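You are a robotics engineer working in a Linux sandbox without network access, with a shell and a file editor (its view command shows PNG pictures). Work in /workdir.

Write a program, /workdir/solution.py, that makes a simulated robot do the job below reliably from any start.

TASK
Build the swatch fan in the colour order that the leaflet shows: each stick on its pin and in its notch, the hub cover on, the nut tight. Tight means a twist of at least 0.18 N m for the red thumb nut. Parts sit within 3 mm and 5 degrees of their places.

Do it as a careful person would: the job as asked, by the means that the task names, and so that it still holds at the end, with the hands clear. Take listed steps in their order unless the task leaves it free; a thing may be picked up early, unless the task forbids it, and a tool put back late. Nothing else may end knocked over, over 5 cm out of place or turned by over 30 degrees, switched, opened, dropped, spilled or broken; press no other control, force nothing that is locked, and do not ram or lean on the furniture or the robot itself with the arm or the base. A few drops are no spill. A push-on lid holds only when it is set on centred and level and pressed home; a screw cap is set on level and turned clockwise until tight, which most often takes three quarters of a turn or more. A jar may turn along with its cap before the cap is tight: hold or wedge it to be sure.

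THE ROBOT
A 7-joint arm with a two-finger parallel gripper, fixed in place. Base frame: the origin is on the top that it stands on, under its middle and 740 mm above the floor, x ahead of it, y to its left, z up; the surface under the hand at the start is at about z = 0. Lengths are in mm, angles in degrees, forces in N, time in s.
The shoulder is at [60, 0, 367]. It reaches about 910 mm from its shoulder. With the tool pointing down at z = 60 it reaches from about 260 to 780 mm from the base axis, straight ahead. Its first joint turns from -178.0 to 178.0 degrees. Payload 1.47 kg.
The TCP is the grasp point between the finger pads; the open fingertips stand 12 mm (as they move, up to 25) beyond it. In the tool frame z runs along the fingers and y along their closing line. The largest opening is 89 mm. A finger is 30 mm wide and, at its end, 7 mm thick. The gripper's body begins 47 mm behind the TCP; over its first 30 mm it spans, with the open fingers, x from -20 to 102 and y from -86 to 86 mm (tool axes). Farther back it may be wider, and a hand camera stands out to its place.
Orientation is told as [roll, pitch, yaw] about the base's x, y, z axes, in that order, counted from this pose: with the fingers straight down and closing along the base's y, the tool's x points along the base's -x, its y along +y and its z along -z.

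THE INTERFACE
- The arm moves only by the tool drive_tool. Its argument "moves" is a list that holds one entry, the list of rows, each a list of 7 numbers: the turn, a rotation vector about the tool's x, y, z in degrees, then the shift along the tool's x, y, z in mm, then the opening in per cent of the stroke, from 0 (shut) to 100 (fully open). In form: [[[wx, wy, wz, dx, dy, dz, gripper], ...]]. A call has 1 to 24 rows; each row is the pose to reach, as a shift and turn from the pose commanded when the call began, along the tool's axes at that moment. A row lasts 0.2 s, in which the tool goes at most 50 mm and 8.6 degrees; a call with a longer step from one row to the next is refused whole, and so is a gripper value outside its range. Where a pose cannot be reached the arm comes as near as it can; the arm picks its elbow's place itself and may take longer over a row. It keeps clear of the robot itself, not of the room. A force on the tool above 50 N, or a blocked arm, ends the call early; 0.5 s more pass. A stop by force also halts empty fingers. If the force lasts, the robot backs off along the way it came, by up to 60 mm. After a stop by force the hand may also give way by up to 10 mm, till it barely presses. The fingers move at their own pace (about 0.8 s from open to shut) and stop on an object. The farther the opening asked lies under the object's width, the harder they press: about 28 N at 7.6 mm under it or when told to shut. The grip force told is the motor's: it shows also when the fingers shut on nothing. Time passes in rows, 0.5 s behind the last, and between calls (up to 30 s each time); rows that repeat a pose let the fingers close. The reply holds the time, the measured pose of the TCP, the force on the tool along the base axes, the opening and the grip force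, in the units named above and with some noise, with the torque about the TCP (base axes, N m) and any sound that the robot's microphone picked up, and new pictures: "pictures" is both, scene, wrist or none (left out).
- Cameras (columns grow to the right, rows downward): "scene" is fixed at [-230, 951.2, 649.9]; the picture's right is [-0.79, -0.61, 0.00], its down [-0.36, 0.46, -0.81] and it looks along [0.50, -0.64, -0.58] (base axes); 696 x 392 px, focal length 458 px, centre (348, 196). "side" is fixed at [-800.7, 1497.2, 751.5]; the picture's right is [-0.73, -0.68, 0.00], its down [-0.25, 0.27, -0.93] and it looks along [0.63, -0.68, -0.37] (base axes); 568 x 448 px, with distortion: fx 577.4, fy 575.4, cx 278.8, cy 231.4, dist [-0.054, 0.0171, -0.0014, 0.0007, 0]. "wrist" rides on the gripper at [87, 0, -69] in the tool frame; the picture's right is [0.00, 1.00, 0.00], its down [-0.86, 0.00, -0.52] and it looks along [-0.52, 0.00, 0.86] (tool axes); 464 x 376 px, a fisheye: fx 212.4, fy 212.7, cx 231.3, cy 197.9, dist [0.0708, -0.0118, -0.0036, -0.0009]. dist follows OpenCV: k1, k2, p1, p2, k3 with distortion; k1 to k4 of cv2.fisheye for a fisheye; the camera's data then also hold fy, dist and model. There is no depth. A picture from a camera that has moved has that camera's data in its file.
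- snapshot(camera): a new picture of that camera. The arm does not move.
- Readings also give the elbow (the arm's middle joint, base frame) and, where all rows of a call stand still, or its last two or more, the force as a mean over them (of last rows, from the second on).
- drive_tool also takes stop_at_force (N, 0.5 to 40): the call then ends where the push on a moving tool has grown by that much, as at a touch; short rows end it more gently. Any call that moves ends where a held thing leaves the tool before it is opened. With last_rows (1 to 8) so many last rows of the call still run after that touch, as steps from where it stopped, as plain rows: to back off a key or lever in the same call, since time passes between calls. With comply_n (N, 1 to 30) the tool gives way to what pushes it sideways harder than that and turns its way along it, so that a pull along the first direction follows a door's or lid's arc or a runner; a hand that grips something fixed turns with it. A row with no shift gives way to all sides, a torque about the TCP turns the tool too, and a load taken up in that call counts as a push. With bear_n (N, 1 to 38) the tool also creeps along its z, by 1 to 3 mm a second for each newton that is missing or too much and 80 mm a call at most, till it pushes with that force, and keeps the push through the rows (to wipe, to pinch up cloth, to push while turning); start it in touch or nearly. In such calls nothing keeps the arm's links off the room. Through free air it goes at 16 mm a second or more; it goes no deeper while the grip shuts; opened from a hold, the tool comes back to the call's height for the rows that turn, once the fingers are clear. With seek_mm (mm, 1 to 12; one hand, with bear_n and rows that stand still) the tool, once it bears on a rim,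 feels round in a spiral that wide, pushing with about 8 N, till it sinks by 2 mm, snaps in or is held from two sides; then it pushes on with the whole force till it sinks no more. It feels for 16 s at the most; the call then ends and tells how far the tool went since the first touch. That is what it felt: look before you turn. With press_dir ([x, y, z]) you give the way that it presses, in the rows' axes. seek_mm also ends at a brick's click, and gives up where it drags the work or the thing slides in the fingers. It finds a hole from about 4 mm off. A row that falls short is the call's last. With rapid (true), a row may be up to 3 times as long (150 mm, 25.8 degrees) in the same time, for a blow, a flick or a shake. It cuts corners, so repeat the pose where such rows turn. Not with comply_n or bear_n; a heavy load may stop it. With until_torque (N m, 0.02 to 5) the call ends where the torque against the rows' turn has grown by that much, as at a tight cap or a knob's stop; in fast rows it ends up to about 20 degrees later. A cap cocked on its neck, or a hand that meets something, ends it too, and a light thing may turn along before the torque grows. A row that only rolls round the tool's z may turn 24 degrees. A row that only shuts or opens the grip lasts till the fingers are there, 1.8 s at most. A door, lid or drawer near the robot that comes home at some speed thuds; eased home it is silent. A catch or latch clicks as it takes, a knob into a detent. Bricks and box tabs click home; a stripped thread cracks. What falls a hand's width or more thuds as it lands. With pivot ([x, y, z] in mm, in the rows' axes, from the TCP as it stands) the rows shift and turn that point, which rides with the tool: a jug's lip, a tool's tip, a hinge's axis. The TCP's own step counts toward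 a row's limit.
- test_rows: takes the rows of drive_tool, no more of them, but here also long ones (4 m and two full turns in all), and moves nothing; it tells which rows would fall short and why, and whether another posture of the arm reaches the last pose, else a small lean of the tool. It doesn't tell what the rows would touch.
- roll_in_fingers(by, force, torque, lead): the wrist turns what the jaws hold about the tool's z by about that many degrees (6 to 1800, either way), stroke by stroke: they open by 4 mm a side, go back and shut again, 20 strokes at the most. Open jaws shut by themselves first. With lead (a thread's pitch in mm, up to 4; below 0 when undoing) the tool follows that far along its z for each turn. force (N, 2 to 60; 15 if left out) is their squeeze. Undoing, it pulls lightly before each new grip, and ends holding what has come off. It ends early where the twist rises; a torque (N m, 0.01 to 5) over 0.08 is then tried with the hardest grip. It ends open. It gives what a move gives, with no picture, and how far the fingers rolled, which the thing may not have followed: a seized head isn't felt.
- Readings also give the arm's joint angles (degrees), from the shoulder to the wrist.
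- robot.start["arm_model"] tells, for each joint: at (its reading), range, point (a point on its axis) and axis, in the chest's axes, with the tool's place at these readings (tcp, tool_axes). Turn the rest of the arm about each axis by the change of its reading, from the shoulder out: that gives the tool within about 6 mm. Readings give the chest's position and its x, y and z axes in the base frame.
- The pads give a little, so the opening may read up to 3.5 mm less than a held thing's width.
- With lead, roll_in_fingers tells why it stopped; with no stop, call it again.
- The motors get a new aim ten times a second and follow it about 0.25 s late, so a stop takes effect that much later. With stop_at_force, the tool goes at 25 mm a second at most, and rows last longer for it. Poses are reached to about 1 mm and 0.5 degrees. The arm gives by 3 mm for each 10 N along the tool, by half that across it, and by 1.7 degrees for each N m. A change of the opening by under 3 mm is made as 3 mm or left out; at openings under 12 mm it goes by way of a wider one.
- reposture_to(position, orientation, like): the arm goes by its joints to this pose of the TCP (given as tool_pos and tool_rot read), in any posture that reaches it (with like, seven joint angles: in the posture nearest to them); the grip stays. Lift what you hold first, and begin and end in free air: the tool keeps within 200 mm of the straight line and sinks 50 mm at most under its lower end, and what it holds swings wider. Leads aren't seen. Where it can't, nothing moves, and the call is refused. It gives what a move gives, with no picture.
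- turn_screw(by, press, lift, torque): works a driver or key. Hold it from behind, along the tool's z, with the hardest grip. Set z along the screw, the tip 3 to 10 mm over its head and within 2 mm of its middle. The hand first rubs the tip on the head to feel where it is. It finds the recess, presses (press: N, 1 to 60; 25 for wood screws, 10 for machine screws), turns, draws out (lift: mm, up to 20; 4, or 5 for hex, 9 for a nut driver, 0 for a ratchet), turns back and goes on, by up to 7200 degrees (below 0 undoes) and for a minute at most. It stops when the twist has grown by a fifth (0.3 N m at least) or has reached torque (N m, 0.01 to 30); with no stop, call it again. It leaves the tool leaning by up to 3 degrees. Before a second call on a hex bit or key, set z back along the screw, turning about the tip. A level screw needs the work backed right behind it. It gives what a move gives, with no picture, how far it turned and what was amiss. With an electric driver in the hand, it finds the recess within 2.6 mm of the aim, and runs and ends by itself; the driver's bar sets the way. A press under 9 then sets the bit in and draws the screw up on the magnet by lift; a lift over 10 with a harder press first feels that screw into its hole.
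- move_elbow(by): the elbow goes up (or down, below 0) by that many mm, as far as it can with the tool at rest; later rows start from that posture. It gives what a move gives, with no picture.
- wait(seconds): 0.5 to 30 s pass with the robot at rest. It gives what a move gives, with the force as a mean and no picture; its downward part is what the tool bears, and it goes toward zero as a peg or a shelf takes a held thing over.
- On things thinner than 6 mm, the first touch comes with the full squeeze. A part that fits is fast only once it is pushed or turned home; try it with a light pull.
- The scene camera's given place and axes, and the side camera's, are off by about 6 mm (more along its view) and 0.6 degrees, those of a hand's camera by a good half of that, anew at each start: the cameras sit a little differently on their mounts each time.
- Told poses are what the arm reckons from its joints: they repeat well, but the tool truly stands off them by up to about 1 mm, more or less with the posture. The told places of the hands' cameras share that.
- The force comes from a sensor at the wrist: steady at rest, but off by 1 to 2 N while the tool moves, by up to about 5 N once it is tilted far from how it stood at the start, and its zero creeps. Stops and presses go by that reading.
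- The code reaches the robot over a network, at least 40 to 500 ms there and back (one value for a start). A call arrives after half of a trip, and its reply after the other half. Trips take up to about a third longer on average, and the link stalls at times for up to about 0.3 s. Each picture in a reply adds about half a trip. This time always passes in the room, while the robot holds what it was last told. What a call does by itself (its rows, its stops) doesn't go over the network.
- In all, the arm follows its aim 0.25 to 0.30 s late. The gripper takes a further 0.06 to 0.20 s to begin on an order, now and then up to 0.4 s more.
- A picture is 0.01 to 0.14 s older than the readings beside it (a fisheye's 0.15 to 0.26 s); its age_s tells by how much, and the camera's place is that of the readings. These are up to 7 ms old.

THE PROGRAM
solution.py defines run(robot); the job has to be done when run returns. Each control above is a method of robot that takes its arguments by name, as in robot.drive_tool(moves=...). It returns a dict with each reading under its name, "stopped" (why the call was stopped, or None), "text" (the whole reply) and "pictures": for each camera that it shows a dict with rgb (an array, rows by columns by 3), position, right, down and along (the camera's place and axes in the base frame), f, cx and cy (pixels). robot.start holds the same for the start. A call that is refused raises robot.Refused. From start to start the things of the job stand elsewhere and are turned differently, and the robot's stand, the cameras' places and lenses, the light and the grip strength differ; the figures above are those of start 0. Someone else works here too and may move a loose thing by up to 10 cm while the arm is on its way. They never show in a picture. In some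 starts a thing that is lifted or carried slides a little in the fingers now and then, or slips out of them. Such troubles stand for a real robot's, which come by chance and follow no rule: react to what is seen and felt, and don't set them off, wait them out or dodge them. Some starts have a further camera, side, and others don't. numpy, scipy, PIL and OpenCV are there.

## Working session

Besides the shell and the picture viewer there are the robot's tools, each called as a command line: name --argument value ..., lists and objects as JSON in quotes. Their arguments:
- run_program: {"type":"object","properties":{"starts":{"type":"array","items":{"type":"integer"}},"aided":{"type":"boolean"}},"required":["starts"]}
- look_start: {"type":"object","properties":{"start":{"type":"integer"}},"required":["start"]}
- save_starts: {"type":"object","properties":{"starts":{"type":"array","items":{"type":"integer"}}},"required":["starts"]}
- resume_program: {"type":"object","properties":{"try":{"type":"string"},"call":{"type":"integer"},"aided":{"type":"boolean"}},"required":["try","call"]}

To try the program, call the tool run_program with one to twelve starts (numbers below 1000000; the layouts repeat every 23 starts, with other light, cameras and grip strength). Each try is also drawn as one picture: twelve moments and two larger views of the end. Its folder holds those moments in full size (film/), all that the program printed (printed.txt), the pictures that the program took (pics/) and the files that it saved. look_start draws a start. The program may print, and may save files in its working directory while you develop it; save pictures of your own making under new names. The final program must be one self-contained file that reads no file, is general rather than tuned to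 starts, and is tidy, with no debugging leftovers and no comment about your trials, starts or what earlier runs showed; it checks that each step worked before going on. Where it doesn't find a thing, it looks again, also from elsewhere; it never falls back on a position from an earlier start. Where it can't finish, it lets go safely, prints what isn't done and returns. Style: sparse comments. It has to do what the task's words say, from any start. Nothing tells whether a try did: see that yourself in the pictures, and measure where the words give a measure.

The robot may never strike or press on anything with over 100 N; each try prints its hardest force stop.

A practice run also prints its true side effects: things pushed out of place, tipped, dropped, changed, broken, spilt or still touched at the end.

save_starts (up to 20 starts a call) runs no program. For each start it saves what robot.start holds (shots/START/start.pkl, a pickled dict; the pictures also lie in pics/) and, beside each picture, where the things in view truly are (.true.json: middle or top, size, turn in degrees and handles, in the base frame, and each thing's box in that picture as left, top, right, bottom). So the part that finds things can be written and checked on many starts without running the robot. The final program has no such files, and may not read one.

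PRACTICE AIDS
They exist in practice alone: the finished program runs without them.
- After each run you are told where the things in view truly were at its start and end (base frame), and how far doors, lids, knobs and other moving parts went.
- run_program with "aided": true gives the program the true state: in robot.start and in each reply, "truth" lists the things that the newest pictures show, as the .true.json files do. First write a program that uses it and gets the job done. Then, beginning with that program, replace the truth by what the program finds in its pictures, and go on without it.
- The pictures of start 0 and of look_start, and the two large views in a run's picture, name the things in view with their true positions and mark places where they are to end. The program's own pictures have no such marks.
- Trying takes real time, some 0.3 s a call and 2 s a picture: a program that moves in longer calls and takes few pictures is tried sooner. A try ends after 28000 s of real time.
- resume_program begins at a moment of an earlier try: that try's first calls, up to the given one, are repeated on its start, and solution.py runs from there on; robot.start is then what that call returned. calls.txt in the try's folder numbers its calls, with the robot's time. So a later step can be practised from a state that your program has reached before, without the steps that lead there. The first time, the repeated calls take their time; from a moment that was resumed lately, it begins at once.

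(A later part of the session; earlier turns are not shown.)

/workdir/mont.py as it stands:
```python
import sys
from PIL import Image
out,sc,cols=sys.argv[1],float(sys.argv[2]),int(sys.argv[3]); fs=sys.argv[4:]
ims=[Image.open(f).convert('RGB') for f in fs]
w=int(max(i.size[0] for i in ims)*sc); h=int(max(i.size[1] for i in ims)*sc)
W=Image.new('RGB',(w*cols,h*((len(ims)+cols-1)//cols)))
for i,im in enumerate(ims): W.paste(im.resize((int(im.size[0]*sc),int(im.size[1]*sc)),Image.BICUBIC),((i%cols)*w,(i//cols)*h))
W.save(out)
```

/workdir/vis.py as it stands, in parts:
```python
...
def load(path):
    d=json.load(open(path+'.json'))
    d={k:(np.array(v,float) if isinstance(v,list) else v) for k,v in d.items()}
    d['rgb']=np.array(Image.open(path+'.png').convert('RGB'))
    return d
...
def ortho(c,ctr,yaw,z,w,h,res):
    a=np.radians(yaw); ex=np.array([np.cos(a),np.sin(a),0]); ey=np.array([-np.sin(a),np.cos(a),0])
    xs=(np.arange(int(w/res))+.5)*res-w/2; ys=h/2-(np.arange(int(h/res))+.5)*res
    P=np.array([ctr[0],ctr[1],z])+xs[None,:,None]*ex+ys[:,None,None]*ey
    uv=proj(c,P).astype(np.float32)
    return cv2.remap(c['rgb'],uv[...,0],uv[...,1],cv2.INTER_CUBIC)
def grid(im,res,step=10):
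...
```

View /workdir/m0.png

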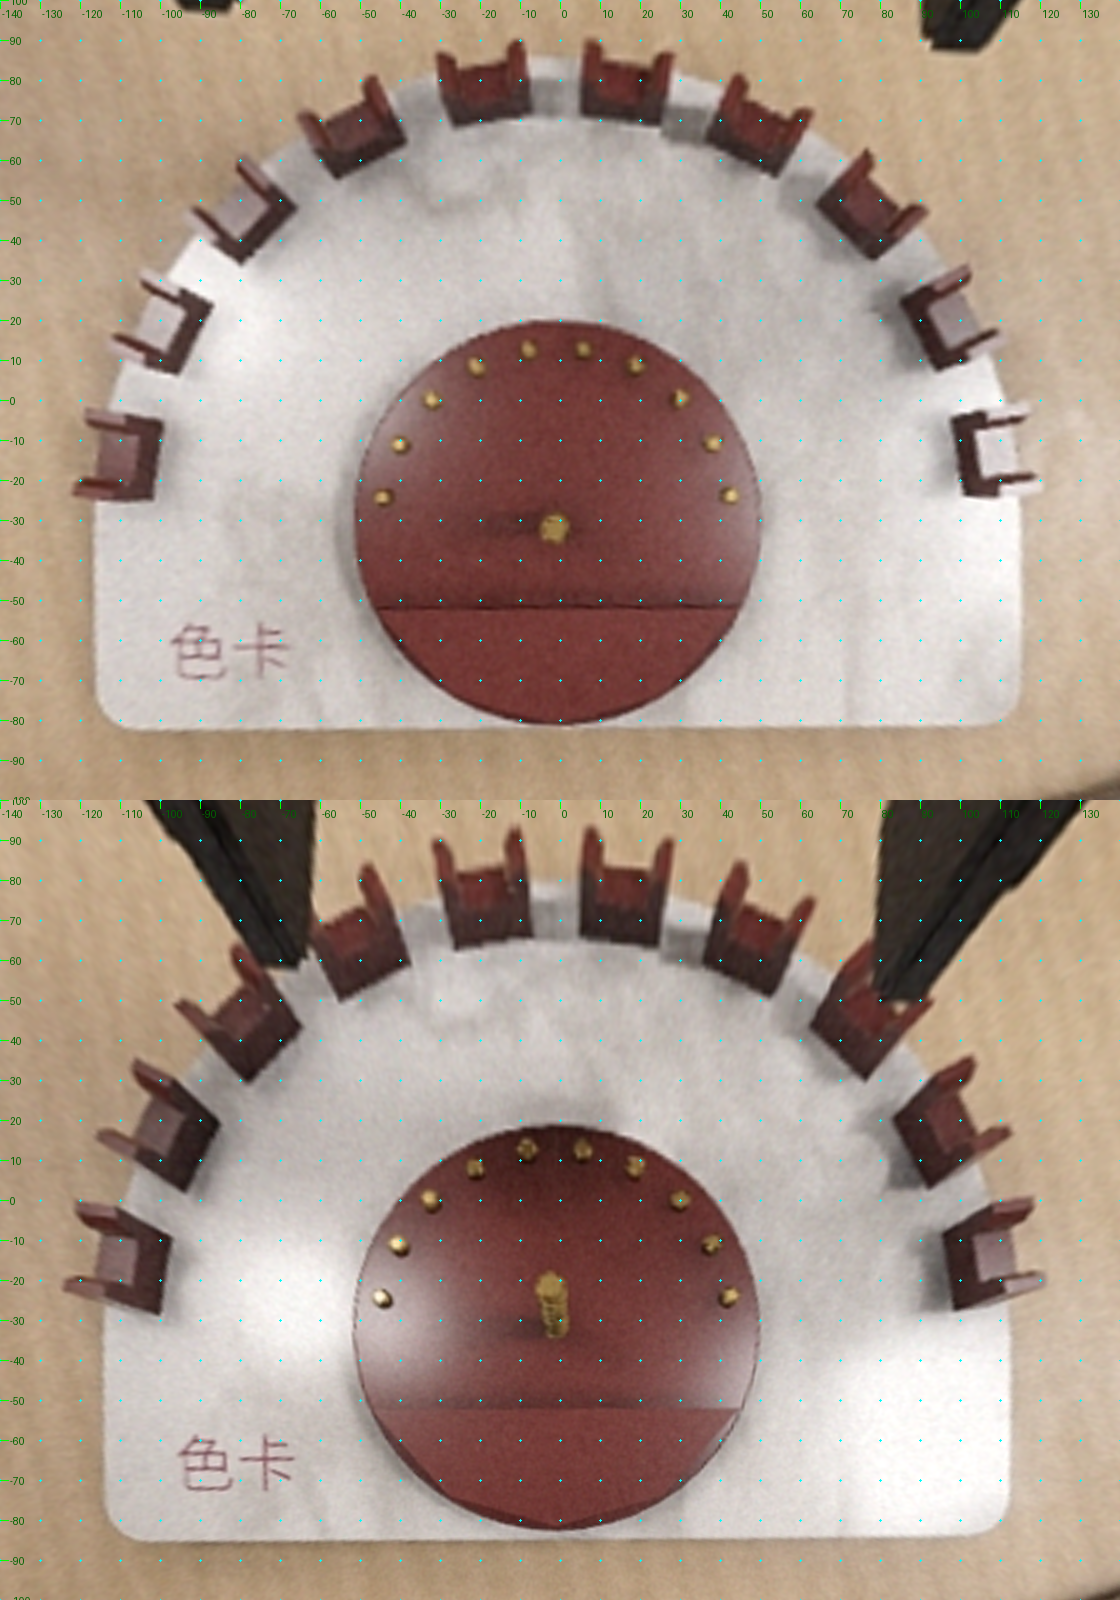

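```bash
cd /workdir; python3 - <<'E'
from vis import *
P='runs/004_start0/pics/'
ims=[]
for n,ctr in (('017',(319,620)),('021',(315,552))):
    c=load(P+n+'_wrist')
    ims.append(grid(ortho(c,ctr,-3,18,150,60,0.125),0.125))
c=load(P+'018_wrist')
ims.append(np.hstack([grid(ortho(c,(201,626),-3,20,60,60,0.125),0.125),grid(ortho(load(P+'025_wrist'),(360,218),0,14,90,60,0.125),0.125)]))
Image.fromarray(np.vstack(ims)).save('m0.png')
import pickle
ims=[]
for s in (23,3,7):
    c=pickle.load(open(f'shots/{s}/start.pkl','rb'))['pictures']['scene']
    ims.append(grid(ortho(c,(0,0),0,100,500,500,1),1,50))
Image.fromarray(np.hstack(ims)).save('m1.png')
E
```

```text
(no output)
```

View /workdir/m0.png

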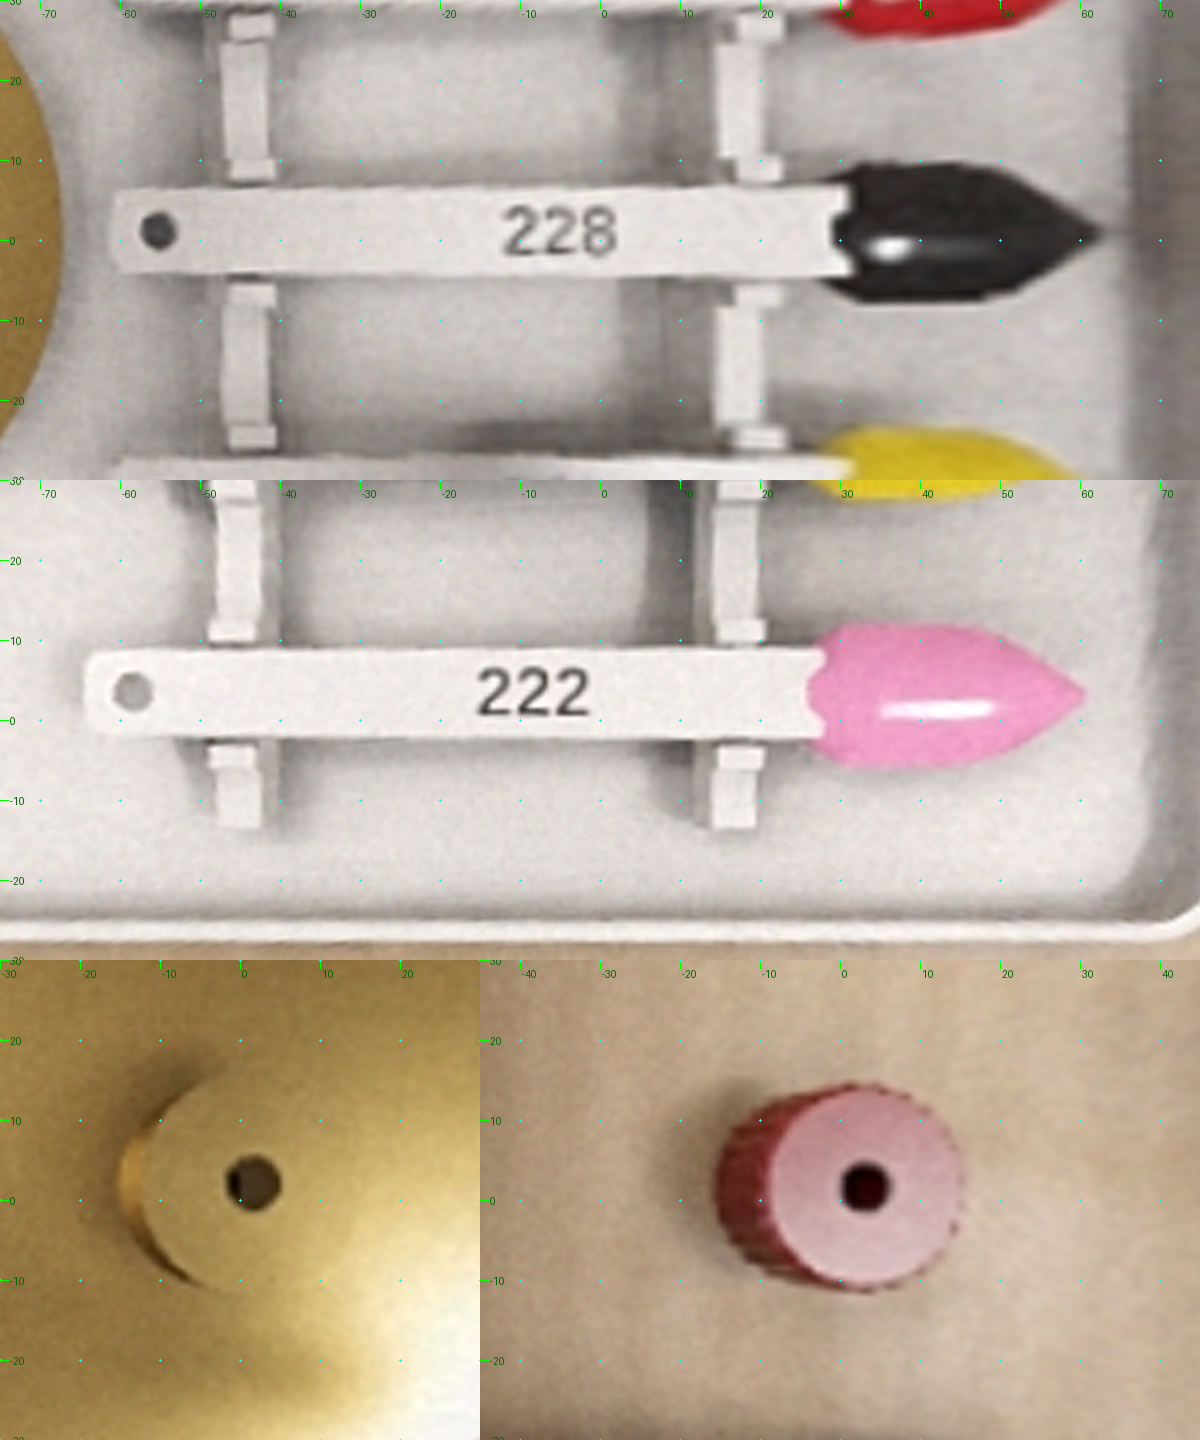

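View /workdir/m1.png

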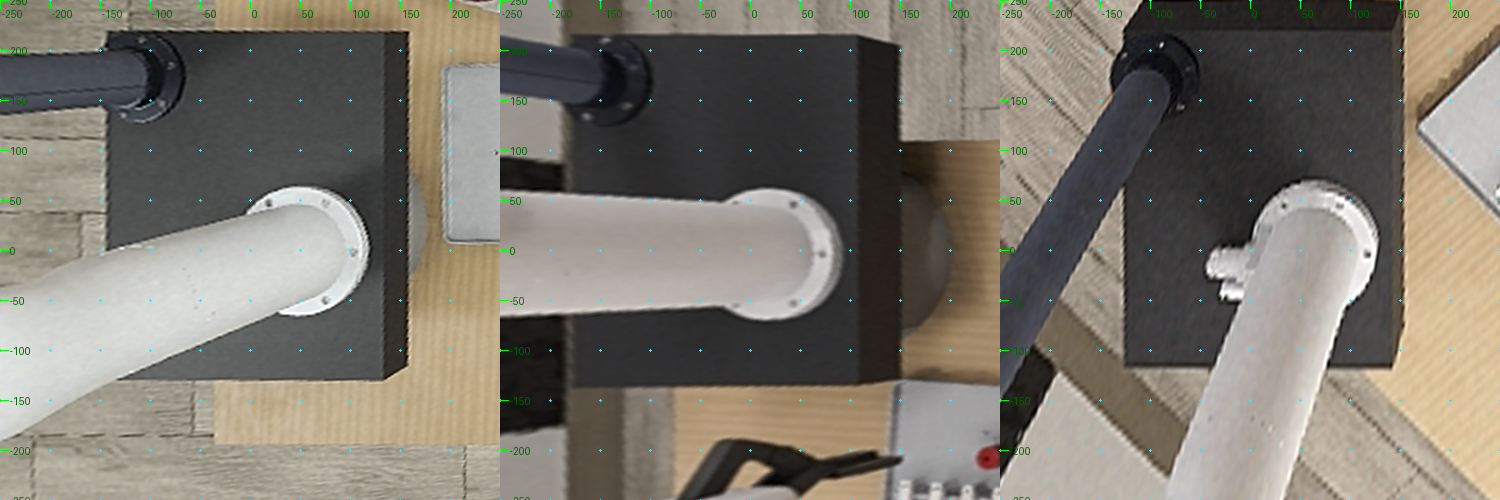

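```bash
cd /workdir; cat > kin.py <<'E'
import numpy as np, pickle, json, glob
from scipy.spatial.transform import Rotation as Rot
R0=np.diag([-1.,1,-1])
def rot(rpy): return Rot.from_euler('xyz',rpy,degrees=True).as_matrix()@R0
class Kin:
    def __init__(s,start):
        m=start['arm_model']; s.at=np.array(m['at']); s.lim=np.array(m['range']); 
        C=np.array(start['chest axes']).T; o=np.array(start['chest position'])
        s.pt=np.array(m['point'])@C.T+o; s.ax=np.array(m['axis'])@C.T; s.ax/=np.linalg.norm(s.ax,axis=1)[:,None]
        s.tcp=C@np.array(m['tcp'])+o; s.Rt=C@np.array(m['tool_axes']).T
    def fk(s,q):
        R=np.eye(3); t=np.zeros(3); pts=[]; axs=[]
        for i in range(7):
            pts.append(R@s.pt[i]+t); axs.append(R@s.ax[i])
            Q=Rot.from_rotvec(s.ax[i]*np.radians(q[i]-s.at[i])).as_matrix()
            t=t+R@(s.pt[i]-Q@s.pt[i]); R=R@Q
        return R@s.tcp+t,R@s.Rt,np.array(pts),np.array(axs)
def truth(s):
    seen={}
    for f in glob.glob(f'shots/{s}/pics/*.true.json'):
        for t in json.load(open(f))['things']: seen[t['name']]=t
    return seen
def start(s): return pickle.load(open(f'shots/{s}/start.pkl','rb'))
E
python3 - <<'E'
from kin import *
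np.set_printoptions(precision=2,suppress=True)
for s in (0,3,5):
    k=Kin(start(s)); p,R,pts,axs=k.fk(np.zeros(7)); print(p,R,pts,axs,sep='\n')
for s in range(23):
    T=truth(s); out=[]
    for n in 'blue red black teal purple green'.split():
        t=T[n+' swatch stick']; a=np.radians(t['yaw']); g=np.array(t['centre'][:2])-13*np.array([np.cos(a),np.sin(a)])-[60,0]
        out.append('%s %d/%d'%(n,np.hypot(*g),(np.degrees(np.arctan2(g[1],g[0]))-t['yaw']+180)%360-180))
    for n in ('red thumb nut','hub cover','swatch stand'):
        g=np.array(T[n]['centre'][:2])-[60,0]; out.append('%s %d'%(n.split()[-1],np.hypot(*g)))
    print(s,*out)
E
```

```text
[ -41.25   -0.13 1249.09]
[[-1.  0. -0.]
 [-0. -1.  0.]
 [-0.  0.  1.]]
[[  59.7    -0.08  366.9 ]
 [  59.7    -0.08  366.9 ]
 [  59.68   -0.12  659.93]
 [ 112.17   -0.03  659.89]
 [  34.68   -0.05 1002.38]
 [  34.68   -0.05 1002.38]
 [ -41.26   -0.1  1099.29]]
[[ 0.  0.  1.]
 [-0.  1.  0.]
 [ 0. -0.  1.]
 [-0.  1. -0.]
 [-0. -0.  1.]
 [-0.  1. -0.]
 [-0.  0.  1.]]
[ -40.88    0.04 1249.41]
[[-1.  0. -0.]
 [-0. -1.  0.]
 [-0.  0.  1.]]
[[  60.1     0.1   367.1 ]
 [  60.1     0.1   367.1 ]
 [  60.13    0.09  660.14]
 [ 112.58    0.06  660.09]
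 [  35.01    0.09 1002.61]
 [  35.01    0.09 1002.61]
 [ -40.95    0.07 1099.61]]
[[ 0.  0.  1.]
 [ 0.  1.  0.]
 [-0. -0.  1.]
 [-0.  1. -0.]
 [-0.  0.  1.]
 [ 0.  1. -0.]
 [-0.  0.  1.]]
[ -41.12    0.05 1249.59]
[[-1.  0.  0.]
 [-0. -1.  0.]
 [ 0.  0.  1.]]
[[  59.9     0.1   367.1 ]
 [  59.9     0.1   367.1 ]
 [  59.87    0.07  660.15]
 [ 112.39    0.14  660.18]
 [  34.87    0.16 1002.75]
 [  34.87    0.16 1002.75]
 [ -41.08    0.07 1099.79]]
[[ 0.  0.  1.]
 [-0.  1.  0.]
 [ 0.  0.  1.]
 [-0.  1. -0.]
 [-0.  0.  1.]
 [-0.  1. -0.]
 [ 0.  0.  1.]]
0 blue 732/73 red 700/72 black 667/71 teal 234/2 purple 238/10 green 276/31 nut 370 cover 641 stand 356
1 blue 719/70 red 687/69 black 656/68 teal 258/0 purple 260/7 green 292/27 nut 331 cover 623 stand 388
2 blue 247/-19 red 261/-26 black 277/-33 teal 747/-71 purple 715/-71 green 619/-67 nut 694 cover 198 stand 433
3 blue 756/64 red 726/63 black 696/61 teal 300/7 purple 306/14 green 346/30 nut 250 cover 652 stand 397
4 blue 771/74 red 738/73 black 706/73 teal 267/4 purple 272/11 green 311/30 nut 191 cover 681 stand 429
5 blue 775/72 red 743/72 black 710/71 teal 271/18 purple 284/24 green 340/40 nut 255 cover 684 stand 449
6 blue 736/77 red 703/76 black 670/75 teal 262/0 purple 264/6 green 294/27 nut 184 cover 651 stand 389
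7 blue 769/69 red 737/68 black 706/67 teal 215/24 purple 231/31 green 297/48 nut 220 cover 673 stand 440
8 blue 723/71 red 691/70 black 659/69 teal 256/0 purple 259/7 green 291/27 nut 203 cover 631 stand 386
9 blue 740/75 red 707/74 black 675/73 teal 284/-11 purple 279/-4 green 290/15 nut 174 cover 653 stand 384
10 blue 724/63 red 695/62 black 665/60 teal 260/4 purple 265/11 green 303/30 nut 154 cover 619 stand 394
11 blue 738/65 red 708/64 black 677/63 teal 313/0 purple 314/5 green 341/23 nut 205 cover 638 stand 465
12 blue 738/66 red 707/65 black 677/63 teal 239/13 purple 250/20 green 302/39 nut 228 cover 638 stand 397
13 blue 710/62 red 680/61 black 651/59 teal 333/-24 purple 319/-19 green 301/0 nut 237 cover 604 stand 376
14 blue 773/77 red 739/77 black 706/76 teal 228/15 purple 240/23 green 295/41 nut 234 cover 689 stand 386
15 blue 738/68 red 707/67 black 676/66 teal 238/5 purple 244/13 green 284/33 nut 194 cover 641 stand 390
16 blue 773/64 red 744/62 black 713/61 teal 272/15 purple 283/21 green 335/38 nut 175 cover 671 stand 434
17 blue 685/71 red 653/70 black 621/69 teal 247/5 purple 253/12 green 293/32 nut 163 cover 594 stand 385
18 blue 728/71 red 696/70 black 664/69 teal 266/7 purple 273/15 green 315/33 nut 228 cover 635 stand 389
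19 blue 777/72 red 745/71 black 712/70 teal 254/17 purple 266/24 green 322/41 nut 278 cover 685 stand 417
20 blue 726/67 red 695/66 black 663/65 teal 236/2 purple 238/9 green 275/31 nut 370 cover 626 stand 395
21 blue 778/76 red 745/76 black 712/75 teal 259/15 purple 270/22 green 322/39 nut 261 cover 693 stand 433
22 blue 779/72 red 746/71 black 714/70 teal 277/8 purple 284/14 green 326/32 nut 266 cover 687 stand 443
```

View /workdir/runs/004_start0/film.png

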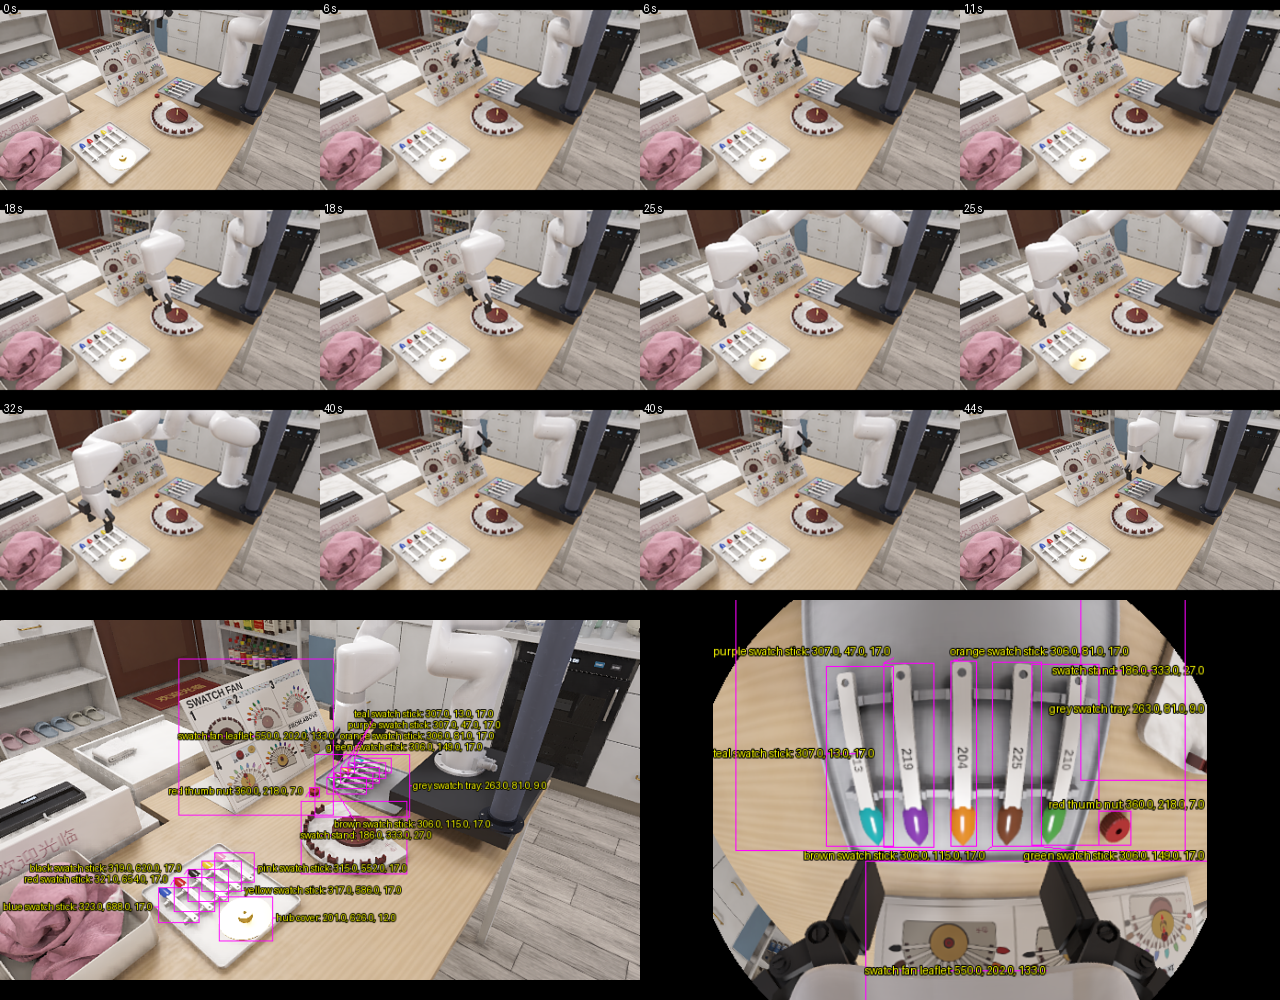

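```bash
cd /workdir; cat > lib0.py <<'E'
import numpy as np, os, pickle, json
from scipy.spatial.transform import Rotation as Rot
R0=np.diag([-1.,1,-1])
def rot(rpy): return Rot.from_euler('xyz',rpy,degrees=True).as_matrix()@R0
def lean(yaw,az,t):
    a=np.radians(az)
    return Rot.from_rotvec(np.radians(t)*np.array([np.sin(a),-np.cos(a),0])).as_matrix()@rot([0,0,yaw])
class A:
    def __init__(s,robot):
        s.r=robot; s.p=np.array(robot.start['tool_pos'],float); s.R=rot(robot.start['tool_rot']); s.g=robot.start['width']/0.89
        s.g=min(s.g,100); s.T={}
        s.note(robot.start)
    def note(s,o):
        s.o=o
        for t in o.get('truth',[]) or []: s.T[t['name']]=t
    def rows(s,p,R,step=45):
        p=np.array(p,float)
        d=s.R.T@(p-s.p); w=Rot.from_matrix(s.R.T@R).as_rotvec(degrees=True)
        n=int(max(1,np.ceil(np.linalg.norm(d)/step),np.ceil(np.linalg.norm(w)/8.2)))
        rows=[[*(w*(i+1)/n),*(d*(i+1)/n),s.g] for i in range(n)]
        if n<24: rows.append(rows[-1])
        return [[float(x) for x in r] for r in rows]
    def go(s,p,R=None,pics='none',g=None,step=45,**kw):
        if R is None: R=s.R
        if g is not None: s.g=g
        o=s.r.drive_tool(moves=[s.rows(p,R,step)],pictures=pics,**kw)
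        s.p=np.array(p,float); s.R=R; s.note(o)
        if o['stopped']: s.p=np.array(o['tool_pos'],float); s.R=rot(o['tool_rot'])
        print(np.round(p,1),'->',o['t'],o['tool_pos'],o['tool_rot'],o['joint angles'],o['stopped'],o['contact_force'],o['moment'],o['width'],o['grasp_force'])
        return o
    def look(s,cam,rpy,pics='wrist'):
        R=rot(rpy)
        return s.go(np.array(cam)-R@np.array([87,0,-69.]),R,pics)
E
cat lib0.py - > solution.py <<'E'
def run(robot):
    a=A(robot)
    print(robot.start['truth'][0])
    N=np.array(a.T['red thumb nut']['centre'])
    a.go([300,300,280],rot([0,0,0]))
    o=a.go([300,60,200],rot([0,0,-60]),'both')
    print(o['text'])
    for yaw in (-60,-90,-120,-150,-180):
      a.go([300,60,200],rot([0,0,yaw]))
      for t in (0,-10,-20):
        r=robot.test_rows(moves=[a.rows([N[0],N[1],150],lean(yaw,13,t))[:-1]+a.rows([N[0],N[1],20],lean(yaw,13,t))[-1:]])
        print(yaw,t,r['text'] if 'text' in r else r)
    print(r)
    a.go([300,60,200],rot([0,0,-60]))
    a.go([300,400,200],rot([0,0,0]))
    a.go([300,600,150],rot([0,0,0]))
    for r_ in (700,715,730,750,780):
      for t in (0,10,15,20,25,30):
        p=[60+r_*np.cos(1.22),r_*np.sin(1.22),25]
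        r=robot.test_rows(moves=[a.rows(p,lean(0,70,t))])
        print(r_,t,r['text'])
E
```

```text
(no output)
```

run_program --starts '[10]' --aided true

```text
start 10: the program ran to its end; ended at 23 s after 55 calls; force stops 0; side effects: none; picture: runs/005_start10/film.png
truly, at the start (base frame, mm): swatch stand middle [269.0, 335.0, 27.0], turned -159.0 degrees; blue swatch stick middle [316.0, 684.0, 17.0], turned 7.0 degrees; red swatch stick middle [321.0, 651.0, 17.0], turned 7.0 degrees; black swatch stick middle [325.0, 617.0, 17.0], turned 7.0 degrees; yellow swatch stick middle [329.0, 583.0, 17.0], turned 7.0 degrees; pink swatch stick middle [334.0, 550.0, 17.0], turned 7.0 degrees; hub cover middle [208.0, 602.0, 12.0], turned -83.0 degrees; green swatch stick middle [333.0, 156.0, 17.0], turned 0.0 degrees; brown swatch stick middle [333.0, 122.0, 17.0], turned 0.0 degrees; orange swatch stick middle [333.0, 88.0, 17.0], turned 0.0 degrees; purple swatch stick middle [333.0, 54.0, 17.0], turned 0.0 degrees; teal swatch stick middle [333.0, 20.0, 17.0], turned 0.0 degrees; red thumb nut middle [210.0, 35.0, 11.0], turned 28.0 degrees; white swatch tray middle [282.0, 611.0, 9.0], turned -83.0 degrees
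truly, at the end (base frame, mm): swatch stand middle [269.0, 335.0, 27.0], turned -159.0 degrees; blue swatch stick middle [316.0, 684.0, 17.0], turned 7.0 degrees; red swatch stick middle [321.0, 651.0, 17.0], turned 7.0 degrees; black swatch stick middle [325.0, 617.0, 17.0], turned 7.0 degrees; yellow swatch stick middle [329.0, 583.0, 17.0], turned 7.0 degrees; pink swatch stick middle [334.0, 550.0, 17.0], turned 7.0 degrees; hub cover middle [208.0, 602.0, 12.0], turned -83.0 degrees; green swatch stick middle [333.0, 156.0, 17.0], turned 0.0 degrees; brown swatch stick middle [333.0, 122.0, 17.0], turned 0.0 degrees; orange swatch stick middle [333.0, 88.0, 17.0], turned 0.0 degrees; purple swatch stick middle [333.0, 54.0, 17.0], turned 0.0 degrees; teal swatch stick middle [333.0, 20.0, 17.0], turned 0.0 degrees; red thumb nut middle [210.0, 35.0, 11.0], turned 28.0 degrees; white swatch tray middle [282.0, 611.0, 9.0], turned -83.0 degrees; pink staff t-shirt middle [433.0, 846.0, 49.0], its own corners (two of the hem, then the upper outer ends) [[558.0, 851.0, 13.0], [422.0, 849.0, 5.0], [535.0, 921.0, 5.0], [508.0, 784.0, 5.0]], the middle of its top edge [296.0, 877.0, 6.0], 12% lying open; shirt basket middle [425.0, 850.0, 35.0], turned -90.0 degrees
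9.0], 'size': [200.0, 260.0, 17.0], 'yaw': -90.0, 'tilt': 0, 'foot_top_z': [0.0, 17.0]}, {'name': 'swatch fan leaflet', 'centre': [574.0, 181.0, 133.0], 'size': [420.0, 193.0, 265.0], 'yaw': -88.0, 'tilt': 0, 'foot_top_z': [0.0, 265.0]}], 'pictures': {}}
[300  60 200] -> 17.1 [300.2, 60.0, 200.6] [0.2, -0.1, -60.2] [33.4, -36.9, -23.2, 169.9, -19.2, 46.2, -91.8] None [0.1, -0.3, -0.1] [0.04, 0.01, 0.0] 88.7 0.1
[300 400 200] -> 19.6 [299.6, 399.8, 199.7] [-0.2, -0.1, 0.1] [67.2, 10.0, -8.2, 127.6, 1.9, 42.7, -122.3] None [0.1, -0.2, 0.1] [0.03, 0.01, 0.0] 88.7 0.0
[300 600 150] -> 21.4 [300.0, 599.6, 149.1] [-0.3, 0.0, 0.0] [72.5, 46.2, -5.9, 79.5, 5.1, 54.8, -114.6] None [0.1, -0.3, -0.2] [0.06, 0.02, 0.0] 88.7 0.0
700 0 every row is in reach
700 10 every row is in reach
700 15 every row is in reach
700 20 every row is in reach
700 25 every row is in reach
700 30 every row is in reach
715 0 every row is in reach
715 10 every row is in reach
715 15 every row is in reach
715 20 every row is in reach
715 25 every row is in reach
715 30 every row is in reach
730 0 would fall short: row 4, 5 (row 4: the arm is stretched; short by 17.0 mm and 0.0 degrees; no clear posture reaches the last pose from here; it does with the tool turned by [30.0, 0.0, 0.0] degrees about the base axes)
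730 10 every row is in reach
730 15 every row is in reach
730 20 every row is in reach
730 25 every row is in reach
730 30 every row is in reach
750 0 would fall short: row 4, 5 (row 4: the arm is stretched; short by 42.0 mm and 0.0 degrees; no clear posture reaches the last pose from here; it does with the tool turned by [30.0, 0.0, 0.0] degrees about the base axes)
750 10 every row is in reach
750 15 every row is in reach
750 20 every row is in reach
750 25 every row is in reach
750 30 every row is in reach
780 0 would fall short: row 4, 5, 6 (row 4: the arm is stretched; short by 39.0 mm and 0.0 degrees; no clear posture reaches the last pose from here)
780 10 would fall short: row 5, 6 (row 5: the arm is stretched; short by 36.0 mm and 2.0 degrees; no clear posture reaches the last pose from here; it does with the tool turned by [30.0, 0.0, 2.0] degrees about the base axes)
780 15 would fall short: row 5, 6 (row 5: the arm is stretched; short by 9.0 mm and 1.0 degrees; no clear posture reaches the last pose from here; it does with the tool turned by [30.0, 0.0, 3.0] degrees about the base axes)
780 20 every row is in reach
780 25 every row is in reach
780 30 every row is in reach
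```

```bash
cd /workdir; cut -c1-330 runs/005_start10/printed.txt | head -45; P=runs/005_start10/pics; ls $P; python3 mont.py m0.png 1.5 2 $P/*scene.png
```

```text
{'name': 'swatch stand', 'centre': [269.0, 335.0, 27.0], 'size': [250.0, 181.0, 54.0], 'yaw': -159.0, 'tilt': 0, 'foot_top_z': [0.0, 54.0]}
[300 300 280] -> 2.4 [300.4, 299.3, 279.7] [0.0, 0.0, 0.0] [64.8, -13.4, -13.1, 138.8, -3.7, 54.3, -125.8] None [-0.1, 0.1, -0.1] [-0.01, -0.01, -0.01] 88.7 0.0
[300  60 200] -> 4.8 [299.3, 59.6, 200.1] [0.2, 0.2, -60.2] [33.0, -37.1, -23.2, 170.0, -18.8, 46.2, -92.4] None [0.1, 0.1, -0.1] [-0.01, 0.01, 0.0] 88.7 0.1
t: 4.8
tool_pos: [299.3, 59.6, 200.1]
tool_rot: [0.2, 0.2, -60.2]
contact_force: [0.1, 0.1, -0.1]
moment: [-0.01, 0.01, 0.0]
width: 88.7
grasp_force: 0.1
joint angles: [33.0, -37.1, -23.2, 170.0, -18.8, 46.2, -92.4]
elbow: [-44.8, -93.0, 630.0]
joints allow a turn about the tool's z of: [270.0, -120.0]
chest position: [-0.0, 0.1, 367.1]
chest axes: [[1.0, 0.0, 0.0], [0.0, 1.0, 0.0], [0.0, 0.0, 1.0]]
[300  60 200] -> 5.9 [299.6, 59.8, 200.3] [0.2, 0.1, -60.1] [33.1, -37.0, -23.1, 170.0, -18.8, 46.2, -92.4] None [0.0, 0.2, 0.0] [-0.02, 0.0, 0.0] 88.7 0.0
-60 0 would fall short: row 3, 4 (row 3: joint 4 at its end (1 is at the shoulder); short by 19.0 mm and 0.0 degrees; no clear posture reaches the last pose from here; it does with the tool turned by [-7.0, 13.0, 0.0] degrees about the base axes)
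-60 -10 every row is in reach
-60 -20 every row is in reach
[300  60 200] -> 7.7 [299.3, 60.0, 200.0] [0.1, 0.1, -90.0] [27.5, -35.9, -16.4, 170.3, -13.4, 45.2, -66.3] None [0.2, -0.1, 0.0] [0.01, 0.03, 0.0] 88.7 0.0
-90 0 would fall short: row 3, 4 (row 3: joint 4 at its end (1 is at the shoulder); short by 19.0 mm and 0.0 degrees; no clear posture reaches the last pose from here; it does with the tool turned by [0.0, 15.0, 0.0] degrees about the base axes)
-90 -10 would fall short: row 4 (row 4: joint 4 at its end (1 is at the shoulder); short by 41.0 mm and 0.0 degrees; no clear posture reaches the last pose from here; it does with the tool turned by [0.0, 15.0, -1.0] degrees about the base axes)
-90 -20 every row is in reach
[300  60 200] -> 9.4 [300.5, 60.1, 200.1] [0.1, 0.0, -120.1] [22.1, -34.8, -9.6, 170.2, -7.9, 44.5, -40.1] None [0.0, 0.1, 0.0] [-0.01, 0.01, -0.01] 88.7 0.1
-120 0 would fall short: row 3, 4 (row 3: joint 4 at its end (1 is at the shoulder); short by 19.0 mm and 0.0 degrees; no clear posture reaches the last pose from here; it does with the tool turned by [8.0, 13.0, 0.0] degrees about the base axes)
-120 -10 every row is in reach
-120 -20 every row is in reach
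[300  60 200] -> 11.2 [300.0, 59.7, 199.9] [0.1, 0.0, -150.2] [16.4, -34.6, -3.0, 170.4, -2.6, 44.3, -14.0] None [0.1, 0.0, 0.0] [0.01, 0.01, 0.0] 88.7 0.1
-150 0 would fall short: row 3, 4 (row 3: joint 4 at its end (1 is at the shoulder); short by 19.0 mm and 0.0 degrees; another posture of the arm reaches the last pose)
-150 -10 every row is in reach
-150 -20 every row is in reach
[300  60 200] -> 13.0 [300.1, 59.9, 200.4] [0.1, -0.1, -180.0] [11.0, -34.5, 3.7, 170.2, 2.8, 44.5, 12.0] None [0.1, 0.1, 0.1] [-0.01, 0.01, 0.0] 88.7 0.0
-180 0 would fall short: row 3, 4 (row 3: joint 2, 4 at its end (1 is at the shoulder); short by 13.0 mm and 0.0 degrees; another posture of the arm reaches the last pose)
-180 -10 every row is in reach
-180 -20 every row is in reach
{'stopped': None, 'text': 'every row is in reach', 'every row is in reach': '', 'truth': [{'name': 'swatch stand', 'centre': [269.0, 335.0, 27.0], 'size': [250.0, 181.0, 54.0], 'yaw': -159.0, 'tilt': 0, 'foot_top_z': [0.0, 54.0]}, {'name': 'blue swatch stick', 'centre': [316.0, 684.0, 17.0], 'size': [125.0, 18.0, 6.0], 'yaw': 7.
[300  60 200] -> 17.1 [300.2, 60.0, 200.6] [0.2, -0.1, -60.2] [33.4, -36.9, -23.2, 169.9, -19.2, 46.2, -91.8] None [0.1, -0.3, -0.1] [0.04, 0.01, 0.0] 88.7 0.1
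[300 400 200] -> 19.6 [299.6, 399.8, 199.7] [-0.2, -0.1, 0.1] [67.2, 10.0, -8.2, 127.6, 1.9, 42.7, -122.3] None [0.1, -0.2, 0.1] [0.03, 0.01, 0.0] 88.7 0.0
[300 600 150] -> 21.4 [300.0, 599.6, 149.1] [-0.3, 0.0, 0.0] [72.5, 46.2, -5.9, 79.5, 5.1, 54.8, -114.6] None [0.1, -0.3, -0.2] [0.06, 0.02, 0.0] 88.7 0.0
700 0 every row is in reach
700 10 every row is in reach
700 15 every row is in reach
700 20 every row is in reach
700 25 every row is in reach
700 30 every row is in reach
000_scene.json
000_scene.png
000_side.json
000_side.png
000_wrist.json
000_wrist.png
002_scene.json
002_scene.png
002_wrist.json
002_wrist.png
```

View /workdir/m0.png

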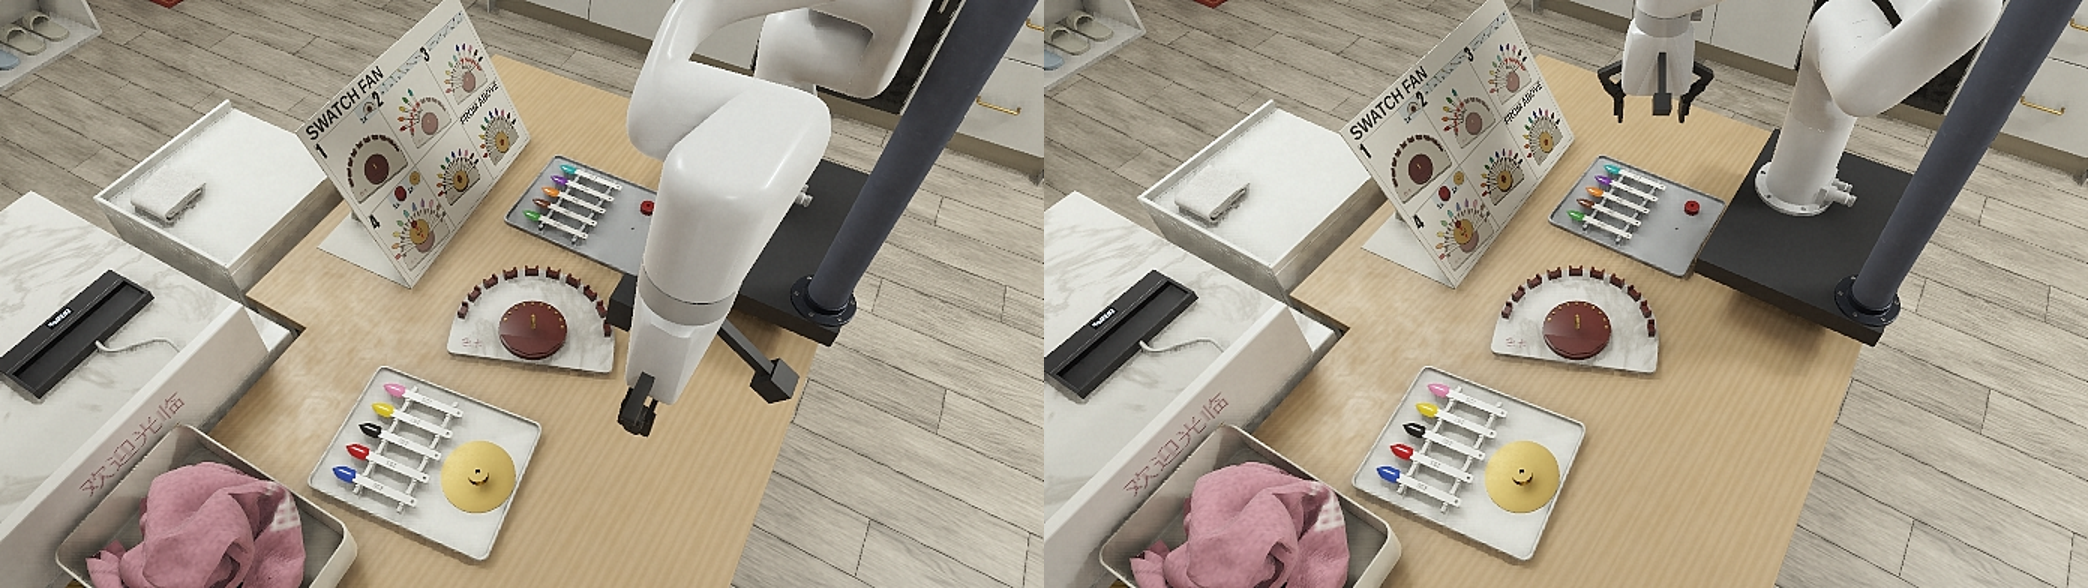

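```bash
cd /workdir; cat lib0.py - > solution.py <<'E'
def run(robot):
    a=A(robot)
    S=a.T['swatch stand']; y=np.radians(S['yaw']); H=np.array(S['centre'][:2])-31.5*np.array([-np.sin(y),np.cos(y)])
    H=np.array([*H,22]); print(H)
    def view(T,yaw,down,dist):
        R=rot([0,-(90-31.2-down),yaw]); al=R@np.array([-0.5187,0,0.855])
        return a.go(T-al*dist-R@np.array([87,0,-69.]),R,'wrist')
    a.go([300,200,300],rot([0,0,0]))
    for yaw in (0,-50,-100,-150):
        view(H,yaw,80,150)
    view(H,-150,60,160)
    view(H,-100,60,160)
    view(H,-50,60,160)
    view(H,0,60,160)
    a.go([300,330,200],rot([0,0,0]))
    # side views: camera low
    for yaw,back,zc,pitch in ((0,75,85,15),(-30,70,75,25),(-100,70,75,25)):
        R=rot([0,-pitch,yaw]); d=np.array([np.cos(np.radians(yaw)),np.sin(np.radians(yaw)),0])
        cam=H-d*back; cam[2]=zc+30
        a.go(cam-R@np.array([87,0,-69.])+[0,0,60],R)
        a.go(cam-R@np.array([87,0,-69.]),R,'wrist',g=100)
        a.go(a.p+[0,0,60])
    a.go([400,400,120],rot([0,0,0]))
    for g in (100,60,35,22,15,10,0):
        a.go([400,400,40],g=g); a.go([400,400,40],pics='wrist')
        o=a.go([400,400,0],stop_at_force=2,step=2)
        o=robot.wait(seconds=0.5); print('touch',g,o['tool_pos'],o['contact_force'],o['width'])
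        a.go([400,400,40])
E
```

```text
(no output)
```

run_program --starts '[0]' --aided true

```text
start 0: the program ran to its end; ended at 79 s after 55 calls; force stops 1, the hardest at 59 N; side effects: fan stand is still touched; picture: runs/006_start0/film.png
truly, at the start (base frame, mm): swatch stand middle [186.0, 333.0, 27.0], turned -17.0 degrees; blue swatch stick middle [323.0, 688.0, 17.0], turned -3.0 degrees; red swatch stick middle [321.0, 654.0, 17.0], turned -3.0 degrees; black swatch stick middle [319.0, 620.0, 17.0], turned -3.0 degrees; yellow swatch stick middle [317.0, 586.0, 17.0], turned -3.0 degrees; pink swatch stick middle [315.0, 552.0, 17.0], turned -3.0 degrees; hub cover middle [201.0, 626.0, 12.0], turned -93.0 degrees; green swatch stick middle [306.0, 149.0, 17.0], turned 1.0 degrees; brown swatch stick middle [306.0, 115.0, 17.0], turned 1.0 degrees; orange swatch stick middle [306.0, 81.0, 17.0], turned 1.0 degrees; purple swatch stick middle [307.0, 47.0, 17.0], turned 1.0 degrees; teal swatch stick middle [307.0, 13.0, 17.0], turned 1.0 degrees; red thumb nut middle [360.0, 218.0, 7.0], turned -10.0 degrees; swatch fan leaflet middle [550.0, 202.0, 133.0], turned -91.0 degrees; grey swatch tray middle [263.0, 81.0, 9.0], turned -89.0 degrees
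truly, at the end (base frame, mm): swatch stand middle [174.0, 329.0, 27.0], turned -17.0 degrees; blue swatch stick middle [323.0, 688.0, 17.0], turned -3.0 degrees; red swatch stick middle [321.0, 654.0, 17.0], turned -3.0 degrees; black swatch stick middle [319.0, 620.0, 17.0], turned -3.0 degrees; yellow swatch stick middle [317.0, 586.0, 17.0], turned -3.0 degrees; pink swatch stick middle [315.0, 552.0, 17.0], turned -3.0 degrees; hub cover middle [201.0, 626.0, 12.0], turned -93.0 degrees; green swatch stick middle [306.0, 149.0, 17.0], turned 1.0 degrees; brown swatch stick middle [306.0, 115.0, 17.0], turned 1.0 degrees; orange swatch stick middle [306.0, 81.0, 17.0], turned 1.0 degrees; purple swatch stick middle [307.0, 47.0, 17.0], turned 1.0 degrees; teal swatch stick middle [307.0, 13.0, 17.0], turned 1.0 degrees; red thumb nut middle [360.0, 218.0, 7.0], turned -10.0 degrees; grey swatch tray middle [263.0, 81.0, 9.0], turned -89.0 degrees; swatch fan leaflet middle [550.0, 202.0, 133.0], turned -91.0 degrees; white swatch tray middle [276.0, 622.0, 9.0], turned -93.0 degrees
] [12.1, 91.0, 76.7, 110.0, 88.7, -92.0, -174.9] None [4.9, 1.4, -0.6] [-0.07, -0.08, -0.29] 15.8 15.9
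[400 400  40] -> 63.6 [277.1, 310.5, 50.1] [-3.0, -14.5, -62.3] [12.1, 91.0, 76.7, 110.0, 88.7, -92.0, -174.9] None [4.8, 1.2, -0.3] [-0.01, -0.09, -0.29] 15.8 16.4
[400 400   0] -> 64.9 [277.0, 310.4, 50.1] [-2.9, -14.6, -63.0] [12.1, 90.9, 76.6, 110.0, 88.8, -92.0, -174.2] stopped in row 2: the force on the tool changed by as much as was asked; the commanded pose now lies on the row's line, as far along as the tool got [3.1, -0.6, -0.3] [-0.02, -0.07, -0.25] 15.8 15.6
touch 15 [277.2, 310.3, 50.1] [5.0, 1.1, -0.2] 15.8
[400 400  40] -> 67.1 [277.2, 310.4, 50.1] [-3.2, -14.3, -62.6] [12.8, 87.7, 74.6, 110.0, 91.3, -88.8, -174.9] None [3.5, -1.2, -0.1] [0.09, -0.13, -0.3] 15.8 15.8
[400 400  40] -> 68.2 [277.2, 310.4, 50.1] [-3.3, -14.5, -62.9] [12.9, 87.8, 74.6, 109.6, 91.6, -88.9, -174.7] None [3.3, -1.5, 0.1] [0.1, -0.14, -0.42] 15.8 27.9
[400 400  40] -> 69.4 [277.2, 310.4, 50.1] [-3.3, -14.5, -62.9] [12.9, 87.8, 74.6, 109.6, 91.6, -88.9, -174.7] None [3.2, -1.6, 0.0] [0.11, -0.14, -0.43] 15.8 27.6
[400 400   0] -> 70.7 [277.2, 310.6, 50.1] [-3.1, -14.6, -63.4] [13.1, 87.7, 74.5, 109.6, 91.6, -88.8, -174.2] stopped in row 2: the force on the tool changed by as much as was asked; the commanded pose now lies on the row's line, as far along as the tool got [1.4, -2.7, 0.6] [0.08, -0.1, -0.49] 15.5 27.8
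touch 10 [277.2, 310.5, 50.1] [3.0, -0.8, -0.1] 15.5
[400 400  40] -> 72.8 [276.6, 312.5, 50.0] [-3.2, -14.5, -62.8] [11.9, 93.6, 78.3, 109.3, 87.2, -94.4, -174.8] None [2.4, 1.1, -0.2] [-0.09, -0.09, -0.48] 15.5 28.1
[400 400  40] -> 74.0 [276.6, 312.4, 50.0] [-3.2, -14.4, -62.9] [11.9, 93.6, 78.4, 109.3, 87.1, -94.3, -174.7] None [2.5, 0.9, -0.2] [-0.07, -0.09, -0.47] 15.5 28.3
[400 400  40] -> 75.2 [276.6, 312.4, 50.0] [-3.2, -14.4, -62.9] [11.8, 93.6, 78.4, 109.4, 87.1, -94.3, -174.7] None [2.5, 1.1, -0.4] [-0.06, -0.09, -0.55] 15.5 27.9
[400 400   0] -> 76.5 [276.6, 312.3, 50.0] [-3.1, -14.5, -63.4] [11.8, 93.6, 78.3, 109.3, 87.2, -94.3, -174.3] stopped in row 2: the force on the tool changed by as much as was asked; the commanded pose now lies on the row's line, as far along as the tool got [0.3, -0.7, 0.4] [0.03, -0.09, -0.57] 15.2 27.6
touch 0 [276.6, 312.3, 50.0] [-0.4, -0.8, 0.1] 15.2
[400 400  40] -> 78.7 [277.3, 312.9, 50.2] [-3.3, -14.3, -63.0] [11.8, 93.5, 78.4, 109.1, 87.3, -94.2, -175.0] None [-3.5, -0.6, 0.4] [0.02, 0.02, -0.43] 15.2 27.2
```

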